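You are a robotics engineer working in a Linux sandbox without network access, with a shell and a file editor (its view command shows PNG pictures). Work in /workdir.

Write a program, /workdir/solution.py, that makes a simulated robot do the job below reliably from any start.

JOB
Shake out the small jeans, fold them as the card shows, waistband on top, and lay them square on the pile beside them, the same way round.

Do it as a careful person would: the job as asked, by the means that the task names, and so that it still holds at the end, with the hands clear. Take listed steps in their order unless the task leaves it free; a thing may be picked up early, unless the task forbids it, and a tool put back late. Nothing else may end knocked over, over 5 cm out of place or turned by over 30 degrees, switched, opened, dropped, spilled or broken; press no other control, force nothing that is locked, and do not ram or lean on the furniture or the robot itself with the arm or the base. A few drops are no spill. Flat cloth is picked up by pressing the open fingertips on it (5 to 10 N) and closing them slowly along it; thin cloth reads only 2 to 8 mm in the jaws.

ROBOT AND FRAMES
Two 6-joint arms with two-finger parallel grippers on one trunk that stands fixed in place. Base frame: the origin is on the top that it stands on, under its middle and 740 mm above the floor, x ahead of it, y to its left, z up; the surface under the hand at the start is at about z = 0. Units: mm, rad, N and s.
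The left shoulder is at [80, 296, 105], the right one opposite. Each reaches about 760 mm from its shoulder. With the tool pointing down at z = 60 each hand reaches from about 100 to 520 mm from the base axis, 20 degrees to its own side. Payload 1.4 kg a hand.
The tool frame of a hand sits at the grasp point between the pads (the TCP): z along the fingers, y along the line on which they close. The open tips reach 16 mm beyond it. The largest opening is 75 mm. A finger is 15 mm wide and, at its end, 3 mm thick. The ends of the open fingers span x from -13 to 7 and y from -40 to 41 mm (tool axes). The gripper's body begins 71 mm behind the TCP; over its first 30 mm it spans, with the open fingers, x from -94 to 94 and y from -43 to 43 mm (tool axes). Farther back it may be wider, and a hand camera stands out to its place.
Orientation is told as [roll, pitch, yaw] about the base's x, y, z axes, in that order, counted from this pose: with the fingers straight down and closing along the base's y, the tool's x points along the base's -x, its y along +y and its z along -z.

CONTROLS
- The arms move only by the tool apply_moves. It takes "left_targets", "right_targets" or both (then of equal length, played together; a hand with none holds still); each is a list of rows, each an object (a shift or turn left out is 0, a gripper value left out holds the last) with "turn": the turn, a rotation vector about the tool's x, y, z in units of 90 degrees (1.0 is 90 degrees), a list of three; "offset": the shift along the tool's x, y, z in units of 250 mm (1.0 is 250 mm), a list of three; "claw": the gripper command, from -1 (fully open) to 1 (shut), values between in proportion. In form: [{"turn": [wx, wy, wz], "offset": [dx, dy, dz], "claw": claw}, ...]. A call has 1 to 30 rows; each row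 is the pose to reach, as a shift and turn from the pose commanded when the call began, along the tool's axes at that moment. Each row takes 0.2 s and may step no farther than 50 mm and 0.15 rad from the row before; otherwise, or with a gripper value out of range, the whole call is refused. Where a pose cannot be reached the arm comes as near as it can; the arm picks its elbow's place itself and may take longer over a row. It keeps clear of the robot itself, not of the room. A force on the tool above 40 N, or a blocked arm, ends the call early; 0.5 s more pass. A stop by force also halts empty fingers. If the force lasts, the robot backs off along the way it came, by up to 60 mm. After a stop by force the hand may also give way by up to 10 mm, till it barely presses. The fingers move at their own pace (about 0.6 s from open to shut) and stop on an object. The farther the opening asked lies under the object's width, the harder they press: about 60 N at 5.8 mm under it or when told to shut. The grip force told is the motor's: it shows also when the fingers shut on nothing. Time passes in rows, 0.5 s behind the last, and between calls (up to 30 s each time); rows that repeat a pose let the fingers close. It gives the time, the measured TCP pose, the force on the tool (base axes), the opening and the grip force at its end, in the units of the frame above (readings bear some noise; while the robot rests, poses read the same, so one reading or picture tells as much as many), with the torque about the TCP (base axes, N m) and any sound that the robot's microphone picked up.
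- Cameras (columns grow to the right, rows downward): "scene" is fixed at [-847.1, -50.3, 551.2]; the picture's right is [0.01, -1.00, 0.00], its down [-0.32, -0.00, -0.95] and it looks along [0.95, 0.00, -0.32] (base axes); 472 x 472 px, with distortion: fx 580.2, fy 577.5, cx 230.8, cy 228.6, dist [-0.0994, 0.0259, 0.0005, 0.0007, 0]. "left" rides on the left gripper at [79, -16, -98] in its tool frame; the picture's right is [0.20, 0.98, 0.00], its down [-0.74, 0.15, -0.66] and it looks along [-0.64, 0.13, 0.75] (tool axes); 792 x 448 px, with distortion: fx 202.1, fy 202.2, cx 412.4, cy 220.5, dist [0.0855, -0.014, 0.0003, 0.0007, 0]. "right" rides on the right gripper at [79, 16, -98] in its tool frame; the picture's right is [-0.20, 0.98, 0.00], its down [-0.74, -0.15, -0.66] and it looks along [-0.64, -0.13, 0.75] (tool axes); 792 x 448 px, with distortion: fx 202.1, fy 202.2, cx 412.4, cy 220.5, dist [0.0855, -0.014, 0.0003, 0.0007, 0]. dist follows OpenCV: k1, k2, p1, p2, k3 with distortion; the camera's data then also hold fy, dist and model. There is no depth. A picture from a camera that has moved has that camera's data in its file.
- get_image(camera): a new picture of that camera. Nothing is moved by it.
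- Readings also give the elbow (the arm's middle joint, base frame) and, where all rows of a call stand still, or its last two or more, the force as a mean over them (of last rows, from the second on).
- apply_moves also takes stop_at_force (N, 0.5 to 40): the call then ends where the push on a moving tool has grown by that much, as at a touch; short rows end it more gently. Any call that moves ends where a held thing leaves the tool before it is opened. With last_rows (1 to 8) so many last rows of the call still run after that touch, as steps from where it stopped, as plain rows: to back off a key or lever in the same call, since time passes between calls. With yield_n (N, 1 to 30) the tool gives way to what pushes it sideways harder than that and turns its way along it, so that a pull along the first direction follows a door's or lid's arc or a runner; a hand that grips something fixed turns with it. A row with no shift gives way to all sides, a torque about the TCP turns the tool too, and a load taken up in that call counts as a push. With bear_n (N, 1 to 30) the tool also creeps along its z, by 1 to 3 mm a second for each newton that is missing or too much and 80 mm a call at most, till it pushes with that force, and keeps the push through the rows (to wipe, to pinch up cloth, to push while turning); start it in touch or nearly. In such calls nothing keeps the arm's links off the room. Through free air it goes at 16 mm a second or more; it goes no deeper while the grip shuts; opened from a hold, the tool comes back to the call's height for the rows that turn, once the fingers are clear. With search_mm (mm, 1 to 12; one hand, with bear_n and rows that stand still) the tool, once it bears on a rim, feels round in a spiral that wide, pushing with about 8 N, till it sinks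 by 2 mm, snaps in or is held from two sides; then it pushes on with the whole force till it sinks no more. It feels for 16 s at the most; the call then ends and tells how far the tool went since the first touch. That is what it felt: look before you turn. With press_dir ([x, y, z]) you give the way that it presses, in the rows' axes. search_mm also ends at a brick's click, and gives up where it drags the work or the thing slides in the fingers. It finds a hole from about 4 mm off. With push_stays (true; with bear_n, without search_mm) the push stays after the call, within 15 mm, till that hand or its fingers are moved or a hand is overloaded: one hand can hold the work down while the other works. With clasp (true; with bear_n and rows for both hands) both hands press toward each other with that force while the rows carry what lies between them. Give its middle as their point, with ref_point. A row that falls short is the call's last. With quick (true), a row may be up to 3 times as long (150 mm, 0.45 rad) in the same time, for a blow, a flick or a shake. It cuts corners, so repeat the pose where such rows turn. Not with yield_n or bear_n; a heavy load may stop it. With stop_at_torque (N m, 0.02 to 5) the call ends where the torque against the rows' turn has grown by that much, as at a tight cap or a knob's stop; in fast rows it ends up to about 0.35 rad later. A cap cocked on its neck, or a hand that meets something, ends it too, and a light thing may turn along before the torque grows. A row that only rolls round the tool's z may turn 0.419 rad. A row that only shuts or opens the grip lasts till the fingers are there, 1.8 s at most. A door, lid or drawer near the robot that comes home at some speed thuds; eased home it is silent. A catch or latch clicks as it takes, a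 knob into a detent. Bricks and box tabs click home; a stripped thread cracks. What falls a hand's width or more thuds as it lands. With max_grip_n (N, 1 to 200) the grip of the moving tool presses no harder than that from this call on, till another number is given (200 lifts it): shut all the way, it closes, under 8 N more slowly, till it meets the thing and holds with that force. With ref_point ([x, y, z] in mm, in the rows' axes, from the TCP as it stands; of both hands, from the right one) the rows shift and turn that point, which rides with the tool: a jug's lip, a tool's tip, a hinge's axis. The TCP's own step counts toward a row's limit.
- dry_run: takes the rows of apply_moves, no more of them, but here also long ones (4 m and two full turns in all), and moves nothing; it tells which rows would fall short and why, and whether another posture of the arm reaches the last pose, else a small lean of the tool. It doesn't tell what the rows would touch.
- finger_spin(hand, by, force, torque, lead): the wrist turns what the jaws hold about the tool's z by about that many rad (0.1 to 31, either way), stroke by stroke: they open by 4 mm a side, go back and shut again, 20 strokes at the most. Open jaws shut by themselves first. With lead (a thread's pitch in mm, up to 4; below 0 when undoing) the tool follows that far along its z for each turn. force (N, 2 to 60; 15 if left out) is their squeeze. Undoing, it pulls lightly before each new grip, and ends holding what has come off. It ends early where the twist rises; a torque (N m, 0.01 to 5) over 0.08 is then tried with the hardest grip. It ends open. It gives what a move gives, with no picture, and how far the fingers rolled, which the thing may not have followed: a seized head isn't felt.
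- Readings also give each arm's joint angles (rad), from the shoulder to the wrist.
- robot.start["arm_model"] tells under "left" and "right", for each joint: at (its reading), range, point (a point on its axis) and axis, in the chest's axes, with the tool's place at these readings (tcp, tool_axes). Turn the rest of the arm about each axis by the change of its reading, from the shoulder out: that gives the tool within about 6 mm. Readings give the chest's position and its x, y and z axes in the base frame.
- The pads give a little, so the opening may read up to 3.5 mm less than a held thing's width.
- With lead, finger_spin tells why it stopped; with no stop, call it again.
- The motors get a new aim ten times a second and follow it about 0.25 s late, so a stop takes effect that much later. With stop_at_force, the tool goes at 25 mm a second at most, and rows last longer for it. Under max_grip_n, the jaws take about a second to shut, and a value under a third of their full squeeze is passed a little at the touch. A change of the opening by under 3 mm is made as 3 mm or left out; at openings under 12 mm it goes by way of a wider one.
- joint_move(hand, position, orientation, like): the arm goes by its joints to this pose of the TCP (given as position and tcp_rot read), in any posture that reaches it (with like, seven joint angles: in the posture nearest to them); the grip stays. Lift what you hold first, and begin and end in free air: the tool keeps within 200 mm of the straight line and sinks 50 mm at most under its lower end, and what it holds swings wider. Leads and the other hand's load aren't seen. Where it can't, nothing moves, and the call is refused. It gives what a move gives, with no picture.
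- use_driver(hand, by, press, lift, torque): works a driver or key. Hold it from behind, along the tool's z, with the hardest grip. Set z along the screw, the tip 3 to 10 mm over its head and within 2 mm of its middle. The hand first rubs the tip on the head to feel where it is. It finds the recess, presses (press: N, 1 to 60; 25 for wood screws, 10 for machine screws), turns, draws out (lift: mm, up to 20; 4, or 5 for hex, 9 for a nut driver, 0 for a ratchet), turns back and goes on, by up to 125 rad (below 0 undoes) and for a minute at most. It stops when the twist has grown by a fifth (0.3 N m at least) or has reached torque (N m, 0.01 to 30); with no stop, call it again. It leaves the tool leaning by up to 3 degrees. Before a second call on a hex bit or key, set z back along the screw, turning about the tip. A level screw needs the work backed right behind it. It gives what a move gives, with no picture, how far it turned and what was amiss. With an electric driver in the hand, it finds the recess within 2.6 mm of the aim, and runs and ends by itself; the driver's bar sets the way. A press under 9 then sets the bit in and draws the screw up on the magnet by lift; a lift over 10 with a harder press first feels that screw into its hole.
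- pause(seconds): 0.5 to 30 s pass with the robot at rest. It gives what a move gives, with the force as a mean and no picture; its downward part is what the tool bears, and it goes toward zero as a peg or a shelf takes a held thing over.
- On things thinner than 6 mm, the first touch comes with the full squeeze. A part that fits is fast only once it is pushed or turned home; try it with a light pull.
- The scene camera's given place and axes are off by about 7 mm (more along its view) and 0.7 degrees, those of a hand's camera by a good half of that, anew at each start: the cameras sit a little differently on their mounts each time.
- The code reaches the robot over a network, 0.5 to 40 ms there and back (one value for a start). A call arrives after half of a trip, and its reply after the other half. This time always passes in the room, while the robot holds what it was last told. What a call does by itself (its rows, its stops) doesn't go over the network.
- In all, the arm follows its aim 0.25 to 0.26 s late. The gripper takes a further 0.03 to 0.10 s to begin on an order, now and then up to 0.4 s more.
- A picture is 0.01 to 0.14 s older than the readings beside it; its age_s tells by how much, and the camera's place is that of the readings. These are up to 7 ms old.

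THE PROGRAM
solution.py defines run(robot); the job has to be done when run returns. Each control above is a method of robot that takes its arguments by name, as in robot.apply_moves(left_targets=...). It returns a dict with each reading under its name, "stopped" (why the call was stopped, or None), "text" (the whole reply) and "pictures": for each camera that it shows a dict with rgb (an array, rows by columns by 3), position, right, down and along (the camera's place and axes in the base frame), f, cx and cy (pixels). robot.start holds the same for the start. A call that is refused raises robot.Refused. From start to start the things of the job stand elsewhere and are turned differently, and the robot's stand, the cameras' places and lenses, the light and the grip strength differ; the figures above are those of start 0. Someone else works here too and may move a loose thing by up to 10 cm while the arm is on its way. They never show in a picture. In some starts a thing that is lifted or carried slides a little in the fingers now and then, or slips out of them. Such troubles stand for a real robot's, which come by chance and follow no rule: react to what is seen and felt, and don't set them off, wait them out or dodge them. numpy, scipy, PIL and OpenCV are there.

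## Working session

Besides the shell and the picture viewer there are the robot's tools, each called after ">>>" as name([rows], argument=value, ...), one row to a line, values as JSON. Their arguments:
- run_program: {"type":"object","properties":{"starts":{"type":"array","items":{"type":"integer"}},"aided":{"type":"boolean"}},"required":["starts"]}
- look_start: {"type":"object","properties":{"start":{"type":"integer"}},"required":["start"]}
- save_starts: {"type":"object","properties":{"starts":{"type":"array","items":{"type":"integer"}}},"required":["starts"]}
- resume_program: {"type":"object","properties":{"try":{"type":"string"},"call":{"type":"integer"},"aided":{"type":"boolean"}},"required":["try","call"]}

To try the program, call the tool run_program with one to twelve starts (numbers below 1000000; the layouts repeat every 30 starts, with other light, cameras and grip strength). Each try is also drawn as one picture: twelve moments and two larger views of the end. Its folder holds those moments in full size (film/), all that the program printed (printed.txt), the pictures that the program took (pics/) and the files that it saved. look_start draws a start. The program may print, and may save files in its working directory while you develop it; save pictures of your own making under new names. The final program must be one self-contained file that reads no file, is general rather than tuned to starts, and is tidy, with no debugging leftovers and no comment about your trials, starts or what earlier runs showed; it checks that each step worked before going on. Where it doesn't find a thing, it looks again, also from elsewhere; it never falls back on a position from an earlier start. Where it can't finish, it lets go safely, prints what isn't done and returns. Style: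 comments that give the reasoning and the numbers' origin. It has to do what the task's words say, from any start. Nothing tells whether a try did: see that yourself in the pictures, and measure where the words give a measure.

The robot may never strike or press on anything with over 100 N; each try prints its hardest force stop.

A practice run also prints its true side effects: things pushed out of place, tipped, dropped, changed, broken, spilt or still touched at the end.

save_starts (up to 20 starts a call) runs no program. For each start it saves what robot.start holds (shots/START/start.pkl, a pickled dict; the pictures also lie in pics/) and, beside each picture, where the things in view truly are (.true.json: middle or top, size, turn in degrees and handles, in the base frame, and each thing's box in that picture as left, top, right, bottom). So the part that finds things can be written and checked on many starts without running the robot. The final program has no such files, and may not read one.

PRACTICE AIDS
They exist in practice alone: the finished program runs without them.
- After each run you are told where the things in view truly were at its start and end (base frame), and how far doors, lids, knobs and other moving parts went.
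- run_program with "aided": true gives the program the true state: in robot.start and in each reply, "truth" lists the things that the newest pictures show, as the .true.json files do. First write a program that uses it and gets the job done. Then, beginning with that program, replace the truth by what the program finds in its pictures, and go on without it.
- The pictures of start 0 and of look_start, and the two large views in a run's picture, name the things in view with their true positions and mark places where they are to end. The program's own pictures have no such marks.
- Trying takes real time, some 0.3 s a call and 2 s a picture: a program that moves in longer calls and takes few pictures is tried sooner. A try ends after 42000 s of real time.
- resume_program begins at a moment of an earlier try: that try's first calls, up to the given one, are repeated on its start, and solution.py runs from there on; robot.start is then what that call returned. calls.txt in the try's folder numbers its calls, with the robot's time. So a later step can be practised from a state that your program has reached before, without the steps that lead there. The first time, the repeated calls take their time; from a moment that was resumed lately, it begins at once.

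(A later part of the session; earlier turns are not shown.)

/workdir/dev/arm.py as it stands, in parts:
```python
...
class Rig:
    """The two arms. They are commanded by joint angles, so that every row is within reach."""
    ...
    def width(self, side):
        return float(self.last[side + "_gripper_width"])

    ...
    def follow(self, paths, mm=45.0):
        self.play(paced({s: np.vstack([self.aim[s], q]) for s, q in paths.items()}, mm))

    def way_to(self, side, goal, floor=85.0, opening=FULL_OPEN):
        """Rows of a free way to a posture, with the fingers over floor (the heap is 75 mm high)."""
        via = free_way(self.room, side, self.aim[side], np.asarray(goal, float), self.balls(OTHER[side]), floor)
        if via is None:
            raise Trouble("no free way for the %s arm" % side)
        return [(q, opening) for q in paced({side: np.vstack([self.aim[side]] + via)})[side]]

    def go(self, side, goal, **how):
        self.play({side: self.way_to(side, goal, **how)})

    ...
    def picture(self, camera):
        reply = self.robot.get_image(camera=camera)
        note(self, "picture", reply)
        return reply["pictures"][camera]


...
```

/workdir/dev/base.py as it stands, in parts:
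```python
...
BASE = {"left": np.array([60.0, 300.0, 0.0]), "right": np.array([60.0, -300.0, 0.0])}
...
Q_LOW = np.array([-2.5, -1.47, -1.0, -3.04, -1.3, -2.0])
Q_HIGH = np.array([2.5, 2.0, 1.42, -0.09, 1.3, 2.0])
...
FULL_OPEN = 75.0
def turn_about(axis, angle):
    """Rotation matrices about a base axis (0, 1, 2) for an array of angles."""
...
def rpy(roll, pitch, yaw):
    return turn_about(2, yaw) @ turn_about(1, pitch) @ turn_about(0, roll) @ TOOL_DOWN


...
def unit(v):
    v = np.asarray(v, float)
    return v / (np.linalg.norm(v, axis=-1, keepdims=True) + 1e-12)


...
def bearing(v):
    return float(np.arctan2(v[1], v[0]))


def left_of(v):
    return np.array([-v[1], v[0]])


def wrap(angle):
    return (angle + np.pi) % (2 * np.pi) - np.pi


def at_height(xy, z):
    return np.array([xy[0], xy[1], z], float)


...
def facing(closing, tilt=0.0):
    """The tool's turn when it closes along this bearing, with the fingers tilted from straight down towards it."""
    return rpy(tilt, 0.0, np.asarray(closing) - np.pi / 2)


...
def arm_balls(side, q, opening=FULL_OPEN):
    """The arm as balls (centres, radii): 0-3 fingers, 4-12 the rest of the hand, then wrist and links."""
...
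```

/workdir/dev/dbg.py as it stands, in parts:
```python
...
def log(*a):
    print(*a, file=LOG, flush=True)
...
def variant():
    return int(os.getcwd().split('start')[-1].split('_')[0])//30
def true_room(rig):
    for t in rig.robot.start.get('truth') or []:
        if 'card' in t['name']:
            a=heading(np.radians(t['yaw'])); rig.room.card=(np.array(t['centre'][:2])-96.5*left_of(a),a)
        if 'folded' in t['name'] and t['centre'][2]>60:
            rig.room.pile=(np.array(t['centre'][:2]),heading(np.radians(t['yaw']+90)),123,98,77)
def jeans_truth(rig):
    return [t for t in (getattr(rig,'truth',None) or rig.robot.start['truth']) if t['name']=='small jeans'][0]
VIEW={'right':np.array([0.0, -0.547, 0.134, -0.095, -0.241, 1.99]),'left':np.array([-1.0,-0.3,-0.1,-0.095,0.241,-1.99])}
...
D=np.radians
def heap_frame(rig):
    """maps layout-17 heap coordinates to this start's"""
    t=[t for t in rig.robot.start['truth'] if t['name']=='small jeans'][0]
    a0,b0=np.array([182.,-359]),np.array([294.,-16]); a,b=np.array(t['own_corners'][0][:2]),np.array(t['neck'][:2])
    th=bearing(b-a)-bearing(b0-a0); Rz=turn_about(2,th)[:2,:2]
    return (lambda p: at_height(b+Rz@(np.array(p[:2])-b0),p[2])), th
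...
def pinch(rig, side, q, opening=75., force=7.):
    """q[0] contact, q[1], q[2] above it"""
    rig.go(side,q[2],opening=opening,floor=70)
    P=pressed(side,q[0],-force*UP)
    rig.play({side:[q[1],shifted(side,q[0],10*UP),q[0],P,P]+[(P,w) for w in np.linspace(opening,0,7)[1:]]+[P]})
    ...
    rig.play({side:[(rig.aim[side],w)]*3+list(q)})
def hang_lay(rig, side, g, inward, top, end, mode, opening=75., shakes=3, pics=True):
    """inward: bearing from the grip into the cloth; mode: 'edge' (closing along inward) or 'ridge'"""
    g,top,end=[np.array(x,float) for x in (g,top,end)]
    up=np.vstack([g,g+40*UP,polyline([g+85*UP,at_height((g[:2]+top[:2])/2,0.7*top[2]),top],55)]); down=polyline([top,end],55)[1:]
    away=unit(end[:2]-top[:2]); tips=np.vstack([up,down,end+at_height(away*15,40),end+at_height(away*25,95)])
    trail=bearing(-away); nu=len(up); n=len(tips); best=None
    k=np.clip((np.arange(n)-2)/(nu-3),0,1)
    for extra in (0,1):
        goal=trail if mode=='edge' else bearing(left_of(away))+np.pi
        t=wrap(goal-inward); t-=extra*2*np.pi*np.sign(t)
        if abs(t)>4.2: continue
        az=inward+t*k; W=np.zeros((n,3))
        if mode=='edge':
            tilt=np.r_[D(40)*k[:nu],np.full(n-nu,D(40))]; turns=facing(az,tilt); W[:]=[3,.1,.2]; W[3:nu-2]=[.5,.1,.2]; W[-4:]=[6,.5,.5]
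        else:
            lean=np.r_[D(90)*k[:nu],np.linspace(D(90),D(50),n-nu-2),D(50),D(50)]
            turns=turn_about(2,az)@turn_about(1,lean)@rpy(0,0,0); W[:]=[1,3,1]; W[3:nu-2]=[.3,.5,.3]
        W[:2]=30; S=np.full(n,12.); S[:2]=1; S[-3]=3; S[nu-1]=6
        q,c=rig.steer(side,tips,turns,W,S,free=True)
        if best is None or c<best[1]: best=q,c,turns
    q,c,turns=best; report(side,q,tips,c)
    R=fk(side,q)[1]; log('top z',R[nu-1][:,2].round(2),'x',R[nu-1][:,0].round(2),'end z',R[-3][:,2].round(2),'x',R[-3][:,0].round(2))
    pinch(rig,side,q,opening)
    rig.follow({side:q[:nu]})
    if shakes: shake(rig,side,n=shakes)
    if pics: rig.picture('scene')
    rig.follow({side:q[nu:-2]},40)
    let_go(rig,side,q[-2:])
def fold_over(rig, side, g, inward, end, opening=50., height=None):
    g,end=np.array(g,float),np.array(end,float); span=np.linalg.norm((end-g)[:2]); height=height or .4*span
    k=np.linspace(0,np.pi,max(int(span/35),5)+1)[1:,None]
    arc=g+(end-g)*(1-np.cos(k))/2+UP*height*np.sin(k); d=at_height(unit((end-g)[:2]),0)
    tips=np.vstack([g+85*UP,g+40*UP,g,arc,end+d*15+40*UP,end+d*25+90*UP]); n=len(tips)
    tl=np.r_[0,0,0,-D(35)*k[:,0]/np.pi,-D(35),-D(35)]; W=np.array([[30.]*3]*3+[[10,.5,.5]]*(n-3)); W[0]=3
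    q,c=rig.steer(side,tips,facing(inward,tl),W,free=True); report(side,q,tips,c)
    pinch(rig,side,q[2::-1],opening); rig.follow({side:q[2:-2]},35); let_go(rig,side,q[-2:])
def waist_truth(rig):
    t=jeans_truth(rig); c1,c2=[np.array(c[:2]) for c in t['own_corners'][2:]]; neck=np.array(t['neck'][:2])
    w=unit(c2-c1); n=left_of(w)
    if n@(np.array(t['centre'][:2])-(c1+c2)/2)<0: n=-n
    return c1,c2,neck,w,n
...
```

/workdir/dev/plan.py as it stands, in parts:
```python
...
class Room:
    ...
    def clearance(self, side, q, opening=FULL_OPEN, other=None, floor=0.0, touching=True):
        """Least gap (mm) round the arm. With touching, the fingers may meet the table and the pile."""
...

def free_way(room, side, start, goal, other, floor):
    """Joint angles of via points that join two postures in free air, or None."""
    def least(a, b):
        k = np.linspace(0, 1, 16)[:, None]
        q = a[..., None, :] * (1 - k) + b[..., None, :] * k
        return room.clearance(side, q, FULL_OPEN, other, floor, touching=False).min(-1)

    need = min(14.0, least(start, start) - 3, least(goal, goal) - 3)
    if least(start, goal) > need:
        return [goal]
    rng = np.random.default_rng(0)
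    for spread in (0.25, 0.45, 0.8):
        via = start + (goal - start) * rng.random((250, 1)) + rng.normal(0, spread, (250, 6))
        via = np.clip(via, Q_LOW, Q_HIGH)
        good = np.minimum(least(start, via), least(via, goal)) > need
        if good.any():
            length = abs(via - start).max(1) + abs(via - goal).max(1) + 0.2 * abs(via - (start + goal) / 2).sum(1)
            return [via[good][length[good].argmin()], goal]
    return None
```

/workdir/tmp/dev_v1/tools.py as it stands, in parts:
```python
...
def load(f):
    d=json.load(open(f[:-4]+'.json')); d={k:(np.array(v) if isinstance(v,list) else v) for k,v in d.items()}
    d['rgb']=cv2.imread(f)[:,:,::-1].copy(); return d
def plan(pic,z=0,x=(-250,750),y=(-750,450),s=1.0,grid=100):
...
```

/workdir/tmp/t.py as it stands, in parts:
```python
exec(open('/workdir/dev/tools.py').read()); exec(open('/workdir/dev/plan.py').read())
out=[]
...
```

View /workdir/tmp/a.png

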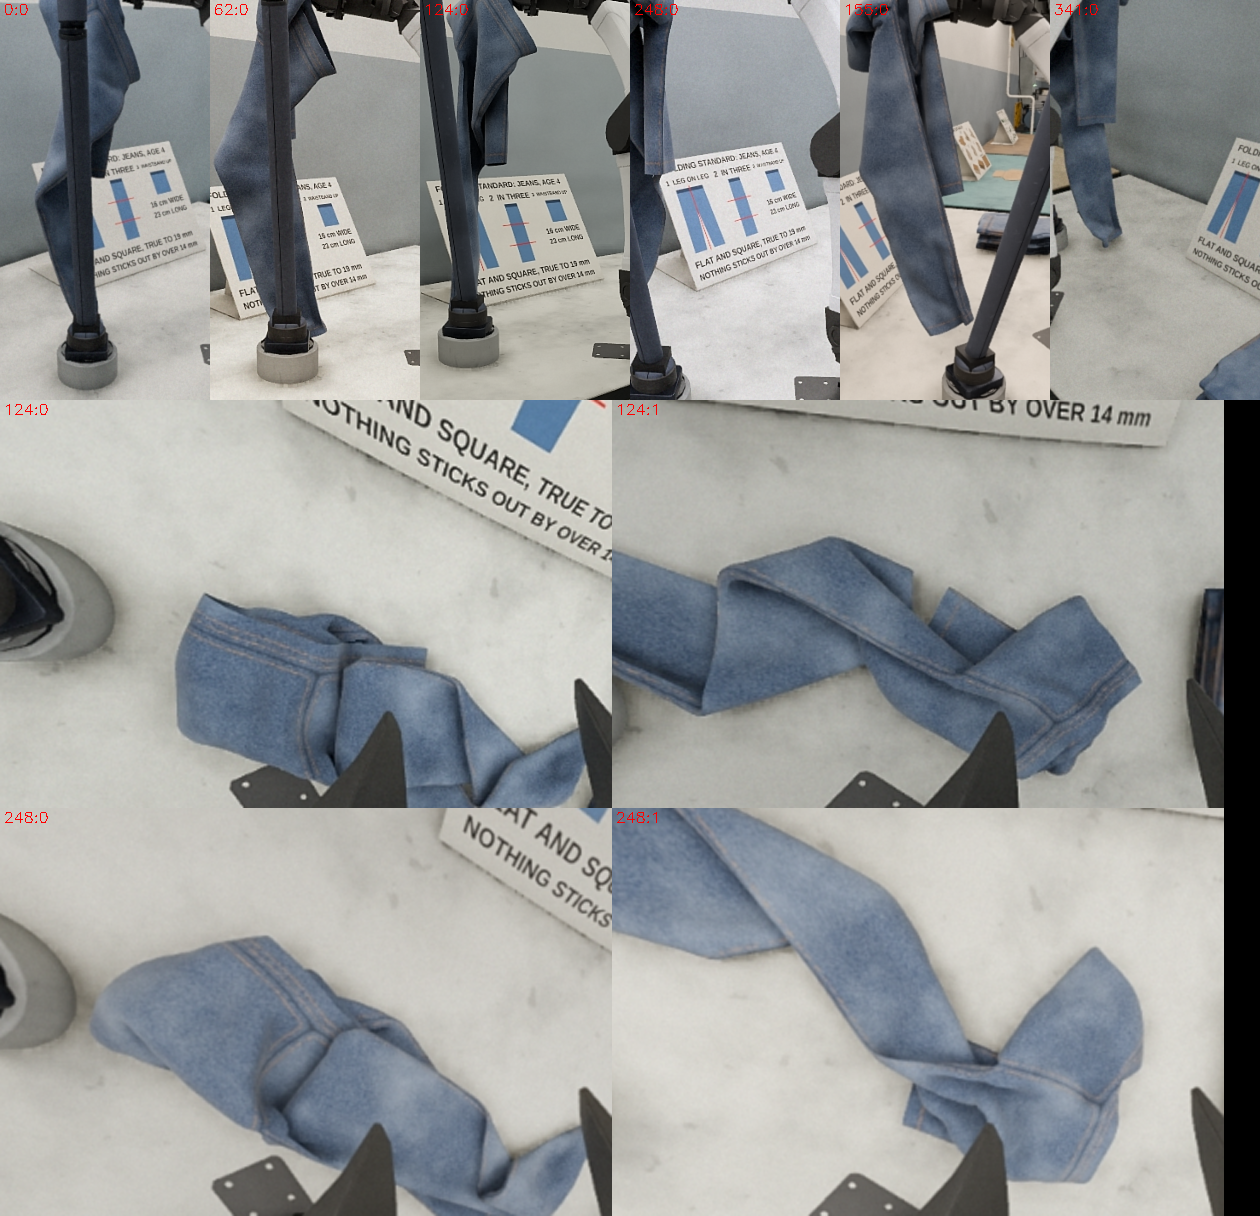

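```bash
cd /workdir
python3 - <<'E'
s=open('dev/plan.py').read()
s=s.replace("490.0","480.0")
a=s.index('def free_way')
s=s[:a]+'''def free_way(room, side, start, goal, other, floor):
    """Joint angles of via points that join two postures in free air, or None."""
    def gap(q):
        return room.clearance(side, q, FULL_OPEN, other, floor, touching=False)

    def free(a, b):
        # 14 mm all round; where an end of the way has less, the arm must draw away from there.
        k = np.linspace(0, 1, 20)[:, None]
        q = a[..., None, :] * (1 - k) + b[..., None, :] * k
        need = np.min([gap(end) - 0.5 + 25 * abs(q - end).max(-1) for end in (start, goal)], 0)
        return (gap(q) > np.minimum(need, 14.0)).all(-1)

    if free(start, goal):
        return [goal]
    rng = np.random.default_rng(0)
    for spread in (0.25, 0.4, 0.6, 0.9):
        via = start + (goal - start) * rng.random((200, 1)) + rng.normal(0, spread, (200, 6))
        via = np.clip(via, Q_LOW, Q_HIGH)
        via = via[free(start, via)]
        via = via[free(via, goal)]
        if len(via):
            length = abs(via - start).max(1) + abs(via - goal).max(1) + 0.2 * abs(via - (start + goal) / 2).sum(1)
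            return [via[length.argmin()], goal]
    return None
'''
open('dev/plan.py','w').write(s)
s=open('dev/dbg.py').read()
s=s.replace("shakes=3, pics=True):","shakes=3, pics=True, force=7., held=None):")
s=s.replace("    pinch(rig,side,q,opening)\n    rig.follow({side:q[:nu]})","    pinch(rig,side,q,opening,force); log('HELD',rig.width(side))\n    rig.follow({side:q[:nu]})")
s=s.replace("    pinch(rig,side,q[2::-1],opening); rig.follow","    pinch(rig,side,q[2::-1],opening); log('HELD',rig.width(side)); rig.follow")
s=s.replace("""    for extra in (0,1):
        goal=trail if mode=='edge' else bearing(left_of(away))+np.pi
        t=wrap(goal-inward); t-=extra*2*np.pi*np.sign(t)
        if abs(t)>4.2: continue
        az=inward+t*k; W=np.zeros((n,3))
        if mode=='edge':
            tilt=np.r_[D(40)*k[:nu],np.full(n-nu,D(40))]; turns=facing(az,tilt); W[:]=[3,.1,.2]; W[3:nu-2]=[.5,.1,.2]; W[-4:]=[6,.5,.5]
        else:
            lean=np.r_[D(90)*k[:nu],np.linspace(D(90),D(50),n-nu-2),D(50),D(50)]
            turns=turn_about(2,az)@turn_about(1,lean)@rpy(0,0,0); W[:]=[1,3,1]; W[3:nu-2]=[.3,.5,.3]
""","""    opts=[(f,t) for f in (1,-1) for t0 in [wrap(trail+(f<0)*np.pi-inward)] for t in (t0,t0-2*np.pi*np.sign(t0)) if abs(t)<4.2 and mode in('any',f)]
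    if mode=='any': opts=[min(opts,key=lambda o:abs(o[1]))]
    for f,t in opts:
        az=inward+t*k; W=np.zeros((n,3))
        tilt=f*np.r_[D(40)*k[:nu],np.full(n-nu,D(40))]; turns=facing(az,tilt); W[:]=[4,.1,.2]; W[3:nu-2]=[.5,.1,.2]; W[-4:]=[6,.5,.5]
""")
s+='''PARK_LEFT=np.array([-0.6, 0.0, -0.85, -1.9, 0, 0])
def look(rig,q0=0.0):
    rig.go('right',VIEW['right']+[q0,0,0,0,0,0]); rig.picture('right')
'''
open('dev/dbg.py','w').write(s)
E
cat > dev/e8.py <<'E'

def run(robot):
    rig = Rig(robot); true_room(rig); V=variant()%12; side='right'
    rig.go('left', PARK_LEFT)
    H,th=heap_frame(rig)
    hang_lay(rig,side,H([315,-100,6]),th+np.pi/2,H([220,-60,635]),[350,-360,30],1,pics=False,shakes=2); look(rig,0.2)
    c1,c2,neck,w,n=waist_truth(rig)
    hang_lay(rig,side,at_height(c2-w*55+n*38,10),bearing(n),[150,0,650],[290,-300,25],'any',[30.,40.,50.][V%3],force=[5,8][V//3%2]); look(rig,-0.1)
    c1,c2,neck,w,n=waist_truth(rig); span=np.linalg.norm(c1-c2); log('span',span)
    TOP,END=[335,-395,655],[50,130,25]
    if span>100:
        if np.linalg.norm(c1-BASE[side][:2])<np.linalg.norm(c2-BASE[side][:2]): c1,c2,w=c2,c1,-w
        fold_over(rig,side,at_height(c1+w*12+n*25,4),bearing(w),at_height(c2-w*15+n*25,22)); look(rig,-0.1)
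    t=jeans_truth(rig); c=np.mean(t['own_corners'][2:],0)[:2]; neck=np.array(t['neck'][:2]); e=unit(neck-c); n=left_of(e)
    if n@(np.array(t['centre'][:2])-c)<0: n=-n
    face=1 if e@left_of(n)>0 else -1
    hang_lay(rig,side,at_height(c+e*38+n*20,5),bearing(n),TOP,END,face)
    look(rig,0.35); rig.picture('scene')
E
dev/mk.sh base.py plan.py arm.py vis.py dbg.py e8.py; python3 - <<'E'
import pickle,json,numpy as np
import os; os.chdir('/workdir/tmp')
exec(open('/workdir/solution.py').read())
bad=[]
for k in range(30):
    class R: pass
    rb=R(); rb.start=pickle.load(open(f'/workdir/shots/{k}/start.pkl','rb')); T={}
    for c in('scene','left','right'):
        for t in json.load(open(f'/workdir/shots/{k}/pics/000_{c}.true.json'))['things']: T[t['name'],t['centre'][2]]=t
    rb.start['truth']=list(T.values()); rig=Rig(rb); true_room(rig)
    try: n=len(rig.way_to('left',PARK_LEFT))
    except Trouble: n=-1
    bad.append(n)
print(bad, rig.room.clearance('left',PARK_LEFT), arm_balls('left',PARK_LEFT)[0][[0,11,13,15]].round())
E
for s in 0 31; do python3 dev/fake.py $s 2>&1 | tail -3; echo $s; grep -h "plan cost\|reach\|top z" tmp/fake_start$s/log.txt | cut -c1-160 ; done
```

```text
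[21, 22, 18, 22, 22, 24, 22, 22, 22, 17, 18, 21, 21, 21, 22, 17, 21, 21, 22, 21, 21, 22, 22, 21, 21, 21, 21, 18, 21, 21] 89.86195984527563 [[305. 180. 808.]
 [307. 111. 668.]
 [196. 207. 661.]
 [173. 223. 593.]]
0
plan cost 32.1 tip err [0, 0, 0, 0, 0, 0, 0, 0, 0, 0, 0, 2, 1, 2, 3, 3, 3, 2, 2, 1, 1, 0, 0, 0, 1, 0, 1]
top z [0.12 0.99 0.07] x [-0.99  0.13 -0.08] end z [-0.1   0.16 -0.98] x [-0.89 -0.46  0.01]
plan cost 17.0 tip err [0, 0, 0, 0, 0, 0, 0, 0, 0, 0, 0, 0, 0, 1, 1, 1, 1, 2, 2, 3, 2, 2, 1, 1, 0, 0, 0, 0, 1]
top z [-0.19  0.97  0.16] x [-0.98 -0.19 -0.05] end z [-0.2   0.35 -0.92] x [-0.89 -0.45  0.02]
plan cost 1.0 tip err [0, 0, 0, 0, 0, 0, 0, 0, 0, 0]
plan cost 43.2 tip err [0, 0, 0, 0, 0, 0, 0, 2, 0, 0, 0, 0, 0, 1, 1, 1, 2, 3, 4, 7, 5, 4, 1, 1, 0, 2, 0, 0, 0, 0, 0, 1, 1]
top z [ 0.69 -0.71  0.15] x [-0.71 -0.7  -0.08] end z [ 0.01  0.07 -1.  ] x [-0.88 -0.47 -0.04]
30 move t 87.1 wall 12 | l tip [287, 145, 813] F [0.5, 0.1, -0.2] w 75.0 | r tip [63, 106, 54] F [0.2, 0.3, -0.4] w 8.0   reach right 10 -0.03 reach right 11 -0
31
plan cost 37.1 tip err [0, 0, 0, 0, 0, 0, 1, 0, 0, 0, 0, 2, 1, 3, 3, 4, 3, 2, 1, 1, 1, 0, 0, 0, 0, 0, 1]
top z [0.22 0.97 0.06] x [-0.97  0.22 -0.09] end z [-0.15  0.24 -0.96] x [-0.87 -0.5   0.01]
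plan cost 16.9 tip err [0, 0, 0, 0, 0, 0, 0, 0, 0, 0, 0, 0, 0, 1, 1, 1, 1, 2, 2, 3, 2, 2, 1, 1, 0, 0, 0, 0, 1]
top z [-0.18  0.97  0.16] x [-0.98 -0.18 -0.05] end z [-0.23  0.44 -0.87] x [-0.91 -0.42  0.03]
plan cost 1.1 tip err [0, 0, 0, 0, 0, 0, 0, 0, 0, 0]
plan cost 43.2 tip err [0, 0, 0, 0, 0, 0, 0, 0, 0, 1, 0, 0, 0, 1, 1, 1, 2, 3, 5, 7, 8, 4, 1, 1, 1, 0, 3, 0, 0, 0, 0, 1, 1]
top z [ 0.68 -0.72  0.15] x [-0.72 -0.69 -0.06] end z [ 0.    0.05 -1.  ] x [-0.89 -0.46 -0.03]
30 move t 85.1 wall 12 | l tip [287, 145, 813] F [0.2, 0.1, -0.6] w 75.0 | r tip [50, 130, 25] F [-0.1, 0.6, -0.6] w 8.0   reach right 11 -0.03 reach right 12 -
```

```bash
cd /workdir; ls; ls dev runs; wc -l dev/*.py
```

```text
__pycache__
dev
pics
runs
shots
solution.py
start0
tmp
dev:
arm.py
base.py
base_v1.py
crops.py
dbg.py
e1.py
e2.py
e3.py
e4.py
e5.py
e6.py
e7.py
e8.py
fake.py
kin.py
last.py
mk.sh
mont.py
plan.py
tools.py
vis.py

runs:
003_start0
004_start0
005_start17
006_start12
006_start16
006_start18
006_start8
007_start107
007_start137
007_start167
007_start17
007_start197
007_start227
007_start257
007_start287
007_start317
007_start347
007_start47
007_start77
008_start0
008_start125
008_start156
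008_start187
008_start218
008_start249
008_start287
008_start31
008_start317
008_start347
008_start62
008_start94
009_start102
009_start12
009_start132
009_start162
009_start192
009_start222
009_start252
009_start282
009_start312
009_start342
009_start42
009_start72
010_start0
010_start124
010_start155
010_start186
010_start217
010_start248
010_start279
010_start31
010_start310
010_start341
010_start62
010_start93
  121 dev/arm.py
  152 dev/base.py
  143 dev/base_v1.py
   12 dev/crops.py
   91 dev/dbg.py
   30 dev/e1.py
   25 dev/e2.py
   27 dev/e3.py
   20 dev/e4.py
   46 dev/e5.py
   26 dev/e6.py
   22 dev/e7.py
   18 dev/e8.py
   33 dev/fake.py
   32 dev/kin.py
   20 dev/last.py
   11 dev/mont.py
  153 dev/plan.py
   20 dev/tools.py
   29 dev/vis.py
 1031 total
```

```bash
cd /workdir/dev; cat base.py plan.py
```

```text
import numpy as np
import cv2
from scipy import ndimage
from scipy.linalg import block_diag
from scipy.optimize import least_squares, minimize
from scipy.spatial.transform import Rotation

# ------------------------------------------------------------------ the arms
# Lengths are read off robot.start["arm_model"] (mm). Joint angles are counted
# here from the posture "upper arm upright, tool straight down", with the same
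# signs for both arms: turn, shoulder, elbow, wrist pitch, wrist side, roll.
SIDES = ("left", "right")
OTHER = {"left": "right", "right": "left"}
BASE = {"left": np.array([60.0, 300.0, 0.0]), "right": np.array([60.0, -300.0, 0.0])}
SHOULDER_OUT, SHOULDER_UP, UPPER_ARM, WRIST_DROP = 20.0, 105.0, 264.0, 74.0
FOREARM = np.array([245.0, 0.0, 60.0])
WRIST_TO_TCP = np.array([44.0, 0.0, 166.3])
# The joints' ranges, less 0.06 rad, and less what would stretch the elbow or bring two wrist axes into line.
Q_LOW = np.array([-2.5, -1.47, -1.0, -3.04, -1.3, -2.0])
Q_HIGH = np.array([2.5, 2.0, 1.42, -0.09, 1.3, 2.0])
TOOL_DOWN = np.diag([-1.0, 1.0, -1.0])
UP = np.array([0.0, 0.0, 1.0])
TIP = 16.0          # the fingertips lie this far beyond the TCP
FULL_OPEN = 75.0


def turn_about(axis, angle):
    """Rotation matrices about a base axis (0, 1, 2) for an array of angles."""
    angle = np.asarray(angle, float)
    i, j = (axis + 1) % 3, (axis + 2) % 3
    R = np.zeros(angle.shape + (3, 3))
    R[..., axis, axis] = 1.0
    R[..., i, i] = R[..., j, j] = np.cos(angle)
    R[..., j, i] = np.sin(angle)
    R[..., i, j] = -R[..., j, i]
    return R


def rpy(roll, pitch, yaw):
    return turn_about(2, yaw) @ turn_about(1, pitch) @ turn_about(0, roll) @ TOOL_DOWN


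def rotvec(R):
    return Rotation.from_matrix(R).as_rotvec()


def rotmat(v):
    return Rotation.from_rotvec(v).as_matrix()


def unit(v):
    v = np.asarray(v, float)
    return v / (np.linalg.norm(v, axis=-1, keepdims=True) + 1e-12)


def heading(angle):
    return np.array([np.cos(angle), np.sin(angle)])


def bearing(v):
    return float(np.arctan2(v[1], v[0]))


def left_of(v):
    return np.array([-v[1], v[0]])


def wrap(angle):
    return (angle + np.pi) % (2 * np.pi) - np.pi


def at_height(xy, z):
    return np.array([xy[0], xy[1], z], float)


def joints_of(side, read):
    s = 1.0 if side == "right" else -1.0
    return np.array([s * read[0], read[1], read[3] - np.pi / 2, read[4] - np.pi / 2,
                     s * (read[5] - np.pi / 2), s * read[6]])


def chain(side, q):
    """Shoulder, elbow, knuckle and wrist points, the wrist link's axes, and the tool's pose."""
    q = np.asarray(q, float)
    Ra = turn_about(2, q[..., 0])
    shoulder = BASE[side] + Ra @ np.array([SHOULDER_OUT, 0, SHOULDER_UP])
    elbow = shoulder + Ra @ turn_about(1, q[..., 1]) @ (UPPER_ARM * UP)
    knuckle = elbow + Ra @ turn_about(1, q[..., 1] + q[..., 2]) @ FOREARM
    Rw = Ra @ turn_about(1, q[..., 1] + q[..., 2] + q[..., 3])
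    wrist = knuckle - Rw @ (WRIST_DROP * UP)
    R = Rw @ turn_about(0, -q[..., 4]) @ turn_about(2, -q[..., 5]) @ TOOL_DOWN
    return shoulder, elbow, knuckle, wrist, Rw, wrist + R @ WRIST_TO_TCP, R


def fk(side, q):
    return chain(side, q)[5:]


def tip_of(side, q):
    p, R = fk(side, q)
    return p + TIP * R[..., 2]


def reach(side, tip, wrist):
    """Joint angles that put the fingertips at a place, given the hand's pitch and its two other wrist angles."""
    Rw = turn_about(1, wrist[..., 0])
    R = Rw @ turn_about(0, -wrist[..., 1]) @ turn_about(2, -wrist[..., 2]) @ TOOL_DOWN
    hand = R @ (WRIST_TO_TCP + TIP * UP) - Rw @ (WRIST_DROP * UP)
    t = np.asarray(tip, float) - BASE[side]
    ahead = np.sqrt(np.maximum(t[..., 0] ** 2 + t[..., 1] ** 2 - hand[..., 1] ** 2, 1.0))
    turn = np.arctan2(t[..., 1], t[..., 0]) - np.arctan2(hand[..., 1], ahead)
    r, z = ahead - hand[..., 0] - SHOULDER_OUT, t[..., 2] - hand[..., 2] - SHOULDER_UP
    fore, d = np.linalg.norm(FOREARM), np.hypot(r, z)
    shoulder = np.arctan2(r, z) - np.arccos(np.clip((UPPER_ARM ** 2 + d ** 2 - fore ** 2) / (2 * UPPER_ARM * d), -1, 1))
    elbow = (np.pi / 2 + np.arctan2(FOREARM[2], FOREARM[0])
             - np.arccos(np.clip((UPPER_ARM ** 2 + fore ** 2 - d ** 2) / (2 * UPPER_ARM * fore), -1, 1)))
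    return np.stack([turn, shoulder, elbow, wrist[..., 0] - shoulder - elbow, wrist[..., 1], wrist[..., 2]], -1)


def wrist_angles(q):
    return np.stack([q[..., 1] + q[..., 2] + q[..., 3], q[..., 4], q[..., 5]], -1)


def facing(closing, tilt=0.0):
    """The tool's turn when it closes along this bearing, with the fingers tilted from straight down towards it."""
    return rpy(tilt, 0.0, np.asarray(closing) - np.pi / 2)


def camera_pose(side, p, R):
    """Place and axes (rows: right, down, along) of a hand's camera, from the mounts' nominal figures."""
    s = 1.0 if side == "right" else -1.0
    axes = np.array([[-0.202 * s, 0.979, 0.0], [-0.738, -0.152 * s, -0.657], [-0.644, -0.133 * s, 0.754]])
    return p + R @ np.array([79.0, 16.0 * s, -98.0]), axes @ np.swapaxes(R, -1, -2)


def arm_balls(side, q, opening=FULL_OPEN):
    """The arm as balls (centres, radii): 0-3 fingers, 4-12 the rest of the hand, then wrist and links."""
    shoulder, elbow, knuckle, wrist, Rw, p, R = chain(side, q)
    h, s = opening / 2, 1.0 if side == "right" else -1.0
    hand = np.array([[-3, h + 2, 10, 6], [-3, -h - 2, 10, 6], [-10, h + 7, -25, 15], [-10, -h - 7, -25, 15],
                     [-18, h + 11, -62, 20], [-18, -h - 11, -62, 20], [-68, h + 11, -66, 17], [-68, -h - 11, -66, 17],
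                     [-44, 30, -88, 34], [-44, -30, -88, 34], [-44, 0, -130, 33],
                     [88, 16 * s, -104, 22], [30, 10 * s, -115, 14]], float)
    balls = [p[..., None, :] + hand[:, :3] @ np.swapaxes(R, -1, -2)]
    links = [wrist, wrist + Rw @ np.array([52.0, 0, 0]), knuckle]
    q = np.asarray(q, float)
    heel = elbow + turn_about(2, q[..., 0]) @ turn_about(1, q[..., 1] + q[..., 2]) @ (FOREARM * UP)
    links += [knuckle + (heel - knuckle) * k for k in (0.25, 0.5, 0.75, 1.0)]
    links += [elbow + (shoulder - elbow) * k for k in (0.0, 0.25, 0.5, 0.75, 1.0)]
    links.append(BASE[side] + 40 * UP + 0 * shoulder)
    radii = np.r_[hand[:, 3], 36, 40, 42, 32, 32, 34, 42, 48, 38, 33, 33, 44, 40]
    return np.concatenate(balls + [np.stack(links, -2)], -2), radii


# ------------------------------------------------------------------ keeping clear
MAST_FOOT = 52.0                                # radius of the foot of the robot's mast, at the origin
MAST_AXIS = unit([-0.36, 0.0, 1.0])             # the mast leans back
TO_WALL, WALL = heading(np.pi / 4), 480.0
CARD_HALF, CARD_DEPTH, CARD_TOP, CARD_LEAN = 210.0, 193.0, 265.0, np.radians(22.5)


class Room:
    """What the arms must keep off: table, mast, card (with the wall behind it) and pile."""

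    def __init__(self):
        self.card = None        # middle of the card's front foot, and the direction along it
        self.pile = None        # middle, direction towards the waistbands, half length, half width, top

    def card_gap(self, p):
        foot, along = self.card
        a, n, z = (p[..., :2] - foot) @ along, (p[..., :2] - foot) @ left_of(along), p[..., 2]
        c, s = np.cos(CARD_LEAN), np.sin(CARD_LEAN)
        face = np.maximum(np.maximum(z * s - n * c, z * s + (n - CARD_DEPTH - 30) * c), z - CARD_TOP)
        return np.hypot(np.maximum(face, 0), np.maximum(abs(a) - CARD_HALF, 0))

    def pile_gap(self, p):
        middle, along, length, width, top = self.pile
        d = p[..., :2] - middle
        out = np.stack([abs(d @ along) - length, abs(d @ left_of(along)) - width, p[..., 2] - top], -1)
        return np.linalg.norm(np.maximum(out, 0), axis=-1)

    def clearance(self, side, q, opening=FULL_OPEN, other=None, floor=0.0, touching=True):
        """Least gap (mm) round the arm. With touching, the fingers may meet the table and the pile."""
        balls, radii = arm_balls(side, q, opening)
        free = slice(4 if touching else 0, 16)
        gaps = [(balls[..., free, 2] - radii[free] - floor).min(-1)]
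        if self.card is not None:
            gaps.append((self.card_gap(balls) - radii).min(-1) - 8.0)   # its place is known less well
        gaps.append((WALL - balls[..., :2] @ TO_WALL - radii).min(-1))
        if self.pile is not None:
            gaps.append((self.pile_gap(balls[..., free, :]) - radii[free]).min(-1))
        up = np.maximum(balls @ MAST_AXIS - 40.0, 0)
        girth = np.where(balls[..., 2] < 90 + radii, MAST_FOOT, 28.0)
        gaps.append((np.linalg.norm(balls - up[..., None] * MAST_AXIS - 40 * UP, axis=-1) - girth - radii).min(-1))
        own = np.linalg.norm(balls[..., :13, None, :] - balls[..., None, 20:, :], axis=-1)
        gaps.append((own - radii[:13, None] - radii[20:]).min((-1, -2)))
        own = np.linalg.norm(balls[..., 11:12, :] - balls[..., 16:19, :], axis=-1)
        gaps.append((own - radii[11] - radii[16:19]).min(-1))
        # With the wrist near the axis of the arm's base, a small step of the tool would swing the whole arm.
        out = np.stack([np.cos(q[..., 0]), np.sin(q[..., 0])], -1)
        gaps.append(((balls[..., 13, :2] - BASE[side][:2]) * out).sum(-1) - 75.0)
        if other is not None:
            far = np.linalg.norm(balls[..., :20, None, :] - other[0][..., None, :, :], axis=-1)
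            gaps.append((far - radii[:20, None] - other[1]).min((-1, -2)) - 8.0)
        return np.min(gaps, 0)


WRIST_GRID = np.stack(np.meshgrid(np.arange(-2.6, 0.9, 0.22), np.linspace(-1.25, 1.25, 11), np.linspace(-1.95, 1.95, 17),
                                  indexing="ij"), -1)
HALF_TURN = np.diag([-1.0, -1.0, 1.0])      # the jaws grip the same when rolled by half a turn


def steer(room, side, tips, turns, weights=1.0, slack=3.0, start=None, others=None, opening=12.0):
    """Joint angles that take the fingertips along a path, and how badly they do it.

    The wrist often can't give the turns that are wanted, so weights say how much
    each of the tool's three axes matters at each point, and slack how many mm
    the fingertips may stray. Dynamic programming over a grid of wrist angles
    finds the best way roughly; least squares then make it smooth and exact.
    """
    tips, n = np.asarray(tips, float), len(tips)
    turns, weights = np.broadcast_to(turns, (n, 3, 3)), np.broadcast_to(weights, (n, 3))
    slack = np.broadcast_to(slack, n)

    def misfit(q, i, most=np.inf):
        p, R = fk(side, q)
        other = None if others is None else (np.broadcast_to(others[0], (n,) + others[0].shape[-2:])[i], others[1])
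        gap = room.clearance(side, q, opening, other)
        askew = (R - turns[i]) * np.sqrt(np.minimum(weights[i], most))[..., None, :]
        return np.concatenate([(p + TIP * R[..., 2] - tips[i]) / slack[i][..., None], askew.reshape(q.shape[:-1] + (9,)),
                               np.stack([np.maximum(25 - gap, 0) / 30, np.maximum(7 - gap, 0) / 1.5], -1)], -1)

    total = 0.0 if start is None else 4 * ((WRIST_GRID - wrist_angles(start)) ** 2).sum(-1)
    back = []
    for i in range(n):
        steps = []
        for axis in range(3 if i else 0):
            moves = np.stack([ndimage.shift(total, np.eye(3)[axis] * d, order=0, cval=1e9) + 0.2 * d * d
                              for d in (-2, -1, 0, 1, 2)])
            steps.append(moves.argmin(0) - 2)
            total = moves.min(0)
        back.append(steps)
        q = reach(side, tips[i], WRIST_GRID)
        beyond = np.maximum(np.maximum(Q_LOW - q, q - Q_HIGH), 0).sum(-1)
        near = beyond < 0.4
        cost = 400.0 + 400 * beyond
        cost[near] = np.minimum((misfit(q[near], i, 12.0)[:, 3:] ** 2).sum(-1), 300) + 100 * beyond[near]
        total = total + cost
    cell = list(np.unravel_index(total.argmin(), total.shape))
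    wrist = []
    for steps in back[::-1]:
        wrist.append(WRIST_GRID[tuple(cell)])
        for axis in range(len(steps) - 1, -1, -1):
            cell[axis] -= steps[axis][tuple(cell)]
    rough = np.clip(reach(side, tips, np.array(wrist[::-1])), Q_LOW + 1e-3, Q_HIGH - 1e-3)

    every = np.arange(n)
    links = 1.5 * np.kron(np.eye(n) - np.eye(n, k=-1), np.eye(6))[6 * (start is None):]
    anchor = np.zeros(len(links))
    if start is not None:
        anchor[:6] = 1.5 * start

    def jacobian(x):
        r = misfit(x.reshape(n, 6) + 1e-4 * np.eye(7, 6)[:, None], every)
        return np.vstack([block_diag(*np.moveaxis((r[:6] - r[6]) / 1e-4, 0, -1)), links])

    fit = least_squares(lambda x: np.r_[misfit(x.reshape(n, 6), every).ravel(), links @ x - anchor], rough.ravel(),
                        jacobian, bounds=(np.tile(Q_LOW, n), np.tile(Q_HIGH, n)), max_nfev=25, ftol=3e-3)
    return fit.x.reshape(n, 6), 2 * fit.cost


def polyline(corners, step=35.0):
    """Points about a step apart along straight pieces."""
    corners = np.asarray(corners, float)
    points = [corners[:1]]
    for a, b in zip(corners, corners[1:]):
        n = max(1, int(round(np.linalg.norm((b - a)[:3]) / step)))
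        points.append(a + (b - a) * np.arange(1, n + 1)[:, None] / n)
    return np.concatenate(points)


def free_way(room, side, start, goal, other, floor):
    """Joint angles of via points that join two postures in free air, or None."""
    def gap(q):
        return room.clearance(side, q, FULL_OPEN, other, floor, touching=False)

    def free(a, b):
        # 14 mm all round; where an end of the way has less, the arm must draw away from there.
        k = np.linspace(0, 1, 20)[:, None]
        q = a[..., None, :] * (1 - k) + b[..., None, :] * k
        need = np.min([gap(end) - 0.5 + 25 * abs(q - end).max(-1) for end in (start, goal)], 0)
        return (gap(q) > np.minimum(need, 14.0)).all(-1)

    if free(start, goal):
        return [goal]
    rng = np.random.default_rng(0)
    for spread in (0.25, 0.4, 0.6, 0.9):
        via = start + (goal - start) * rng.random((200, 1)) + rng.normal(0, spread, (200, 6))
        via = np.clip(via, Q_LOW, Q_HIGH)
        via = via[free(start, via)]
        via = via[free(via, goal)]
        if len(via):
            length = abs(via - start).max(1) + abs(via - goal).max(1) + 0.2 * abs(via - (start + goal) / 2).sum(1)
            return [via[length.argmin()], goal]
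    return None
```

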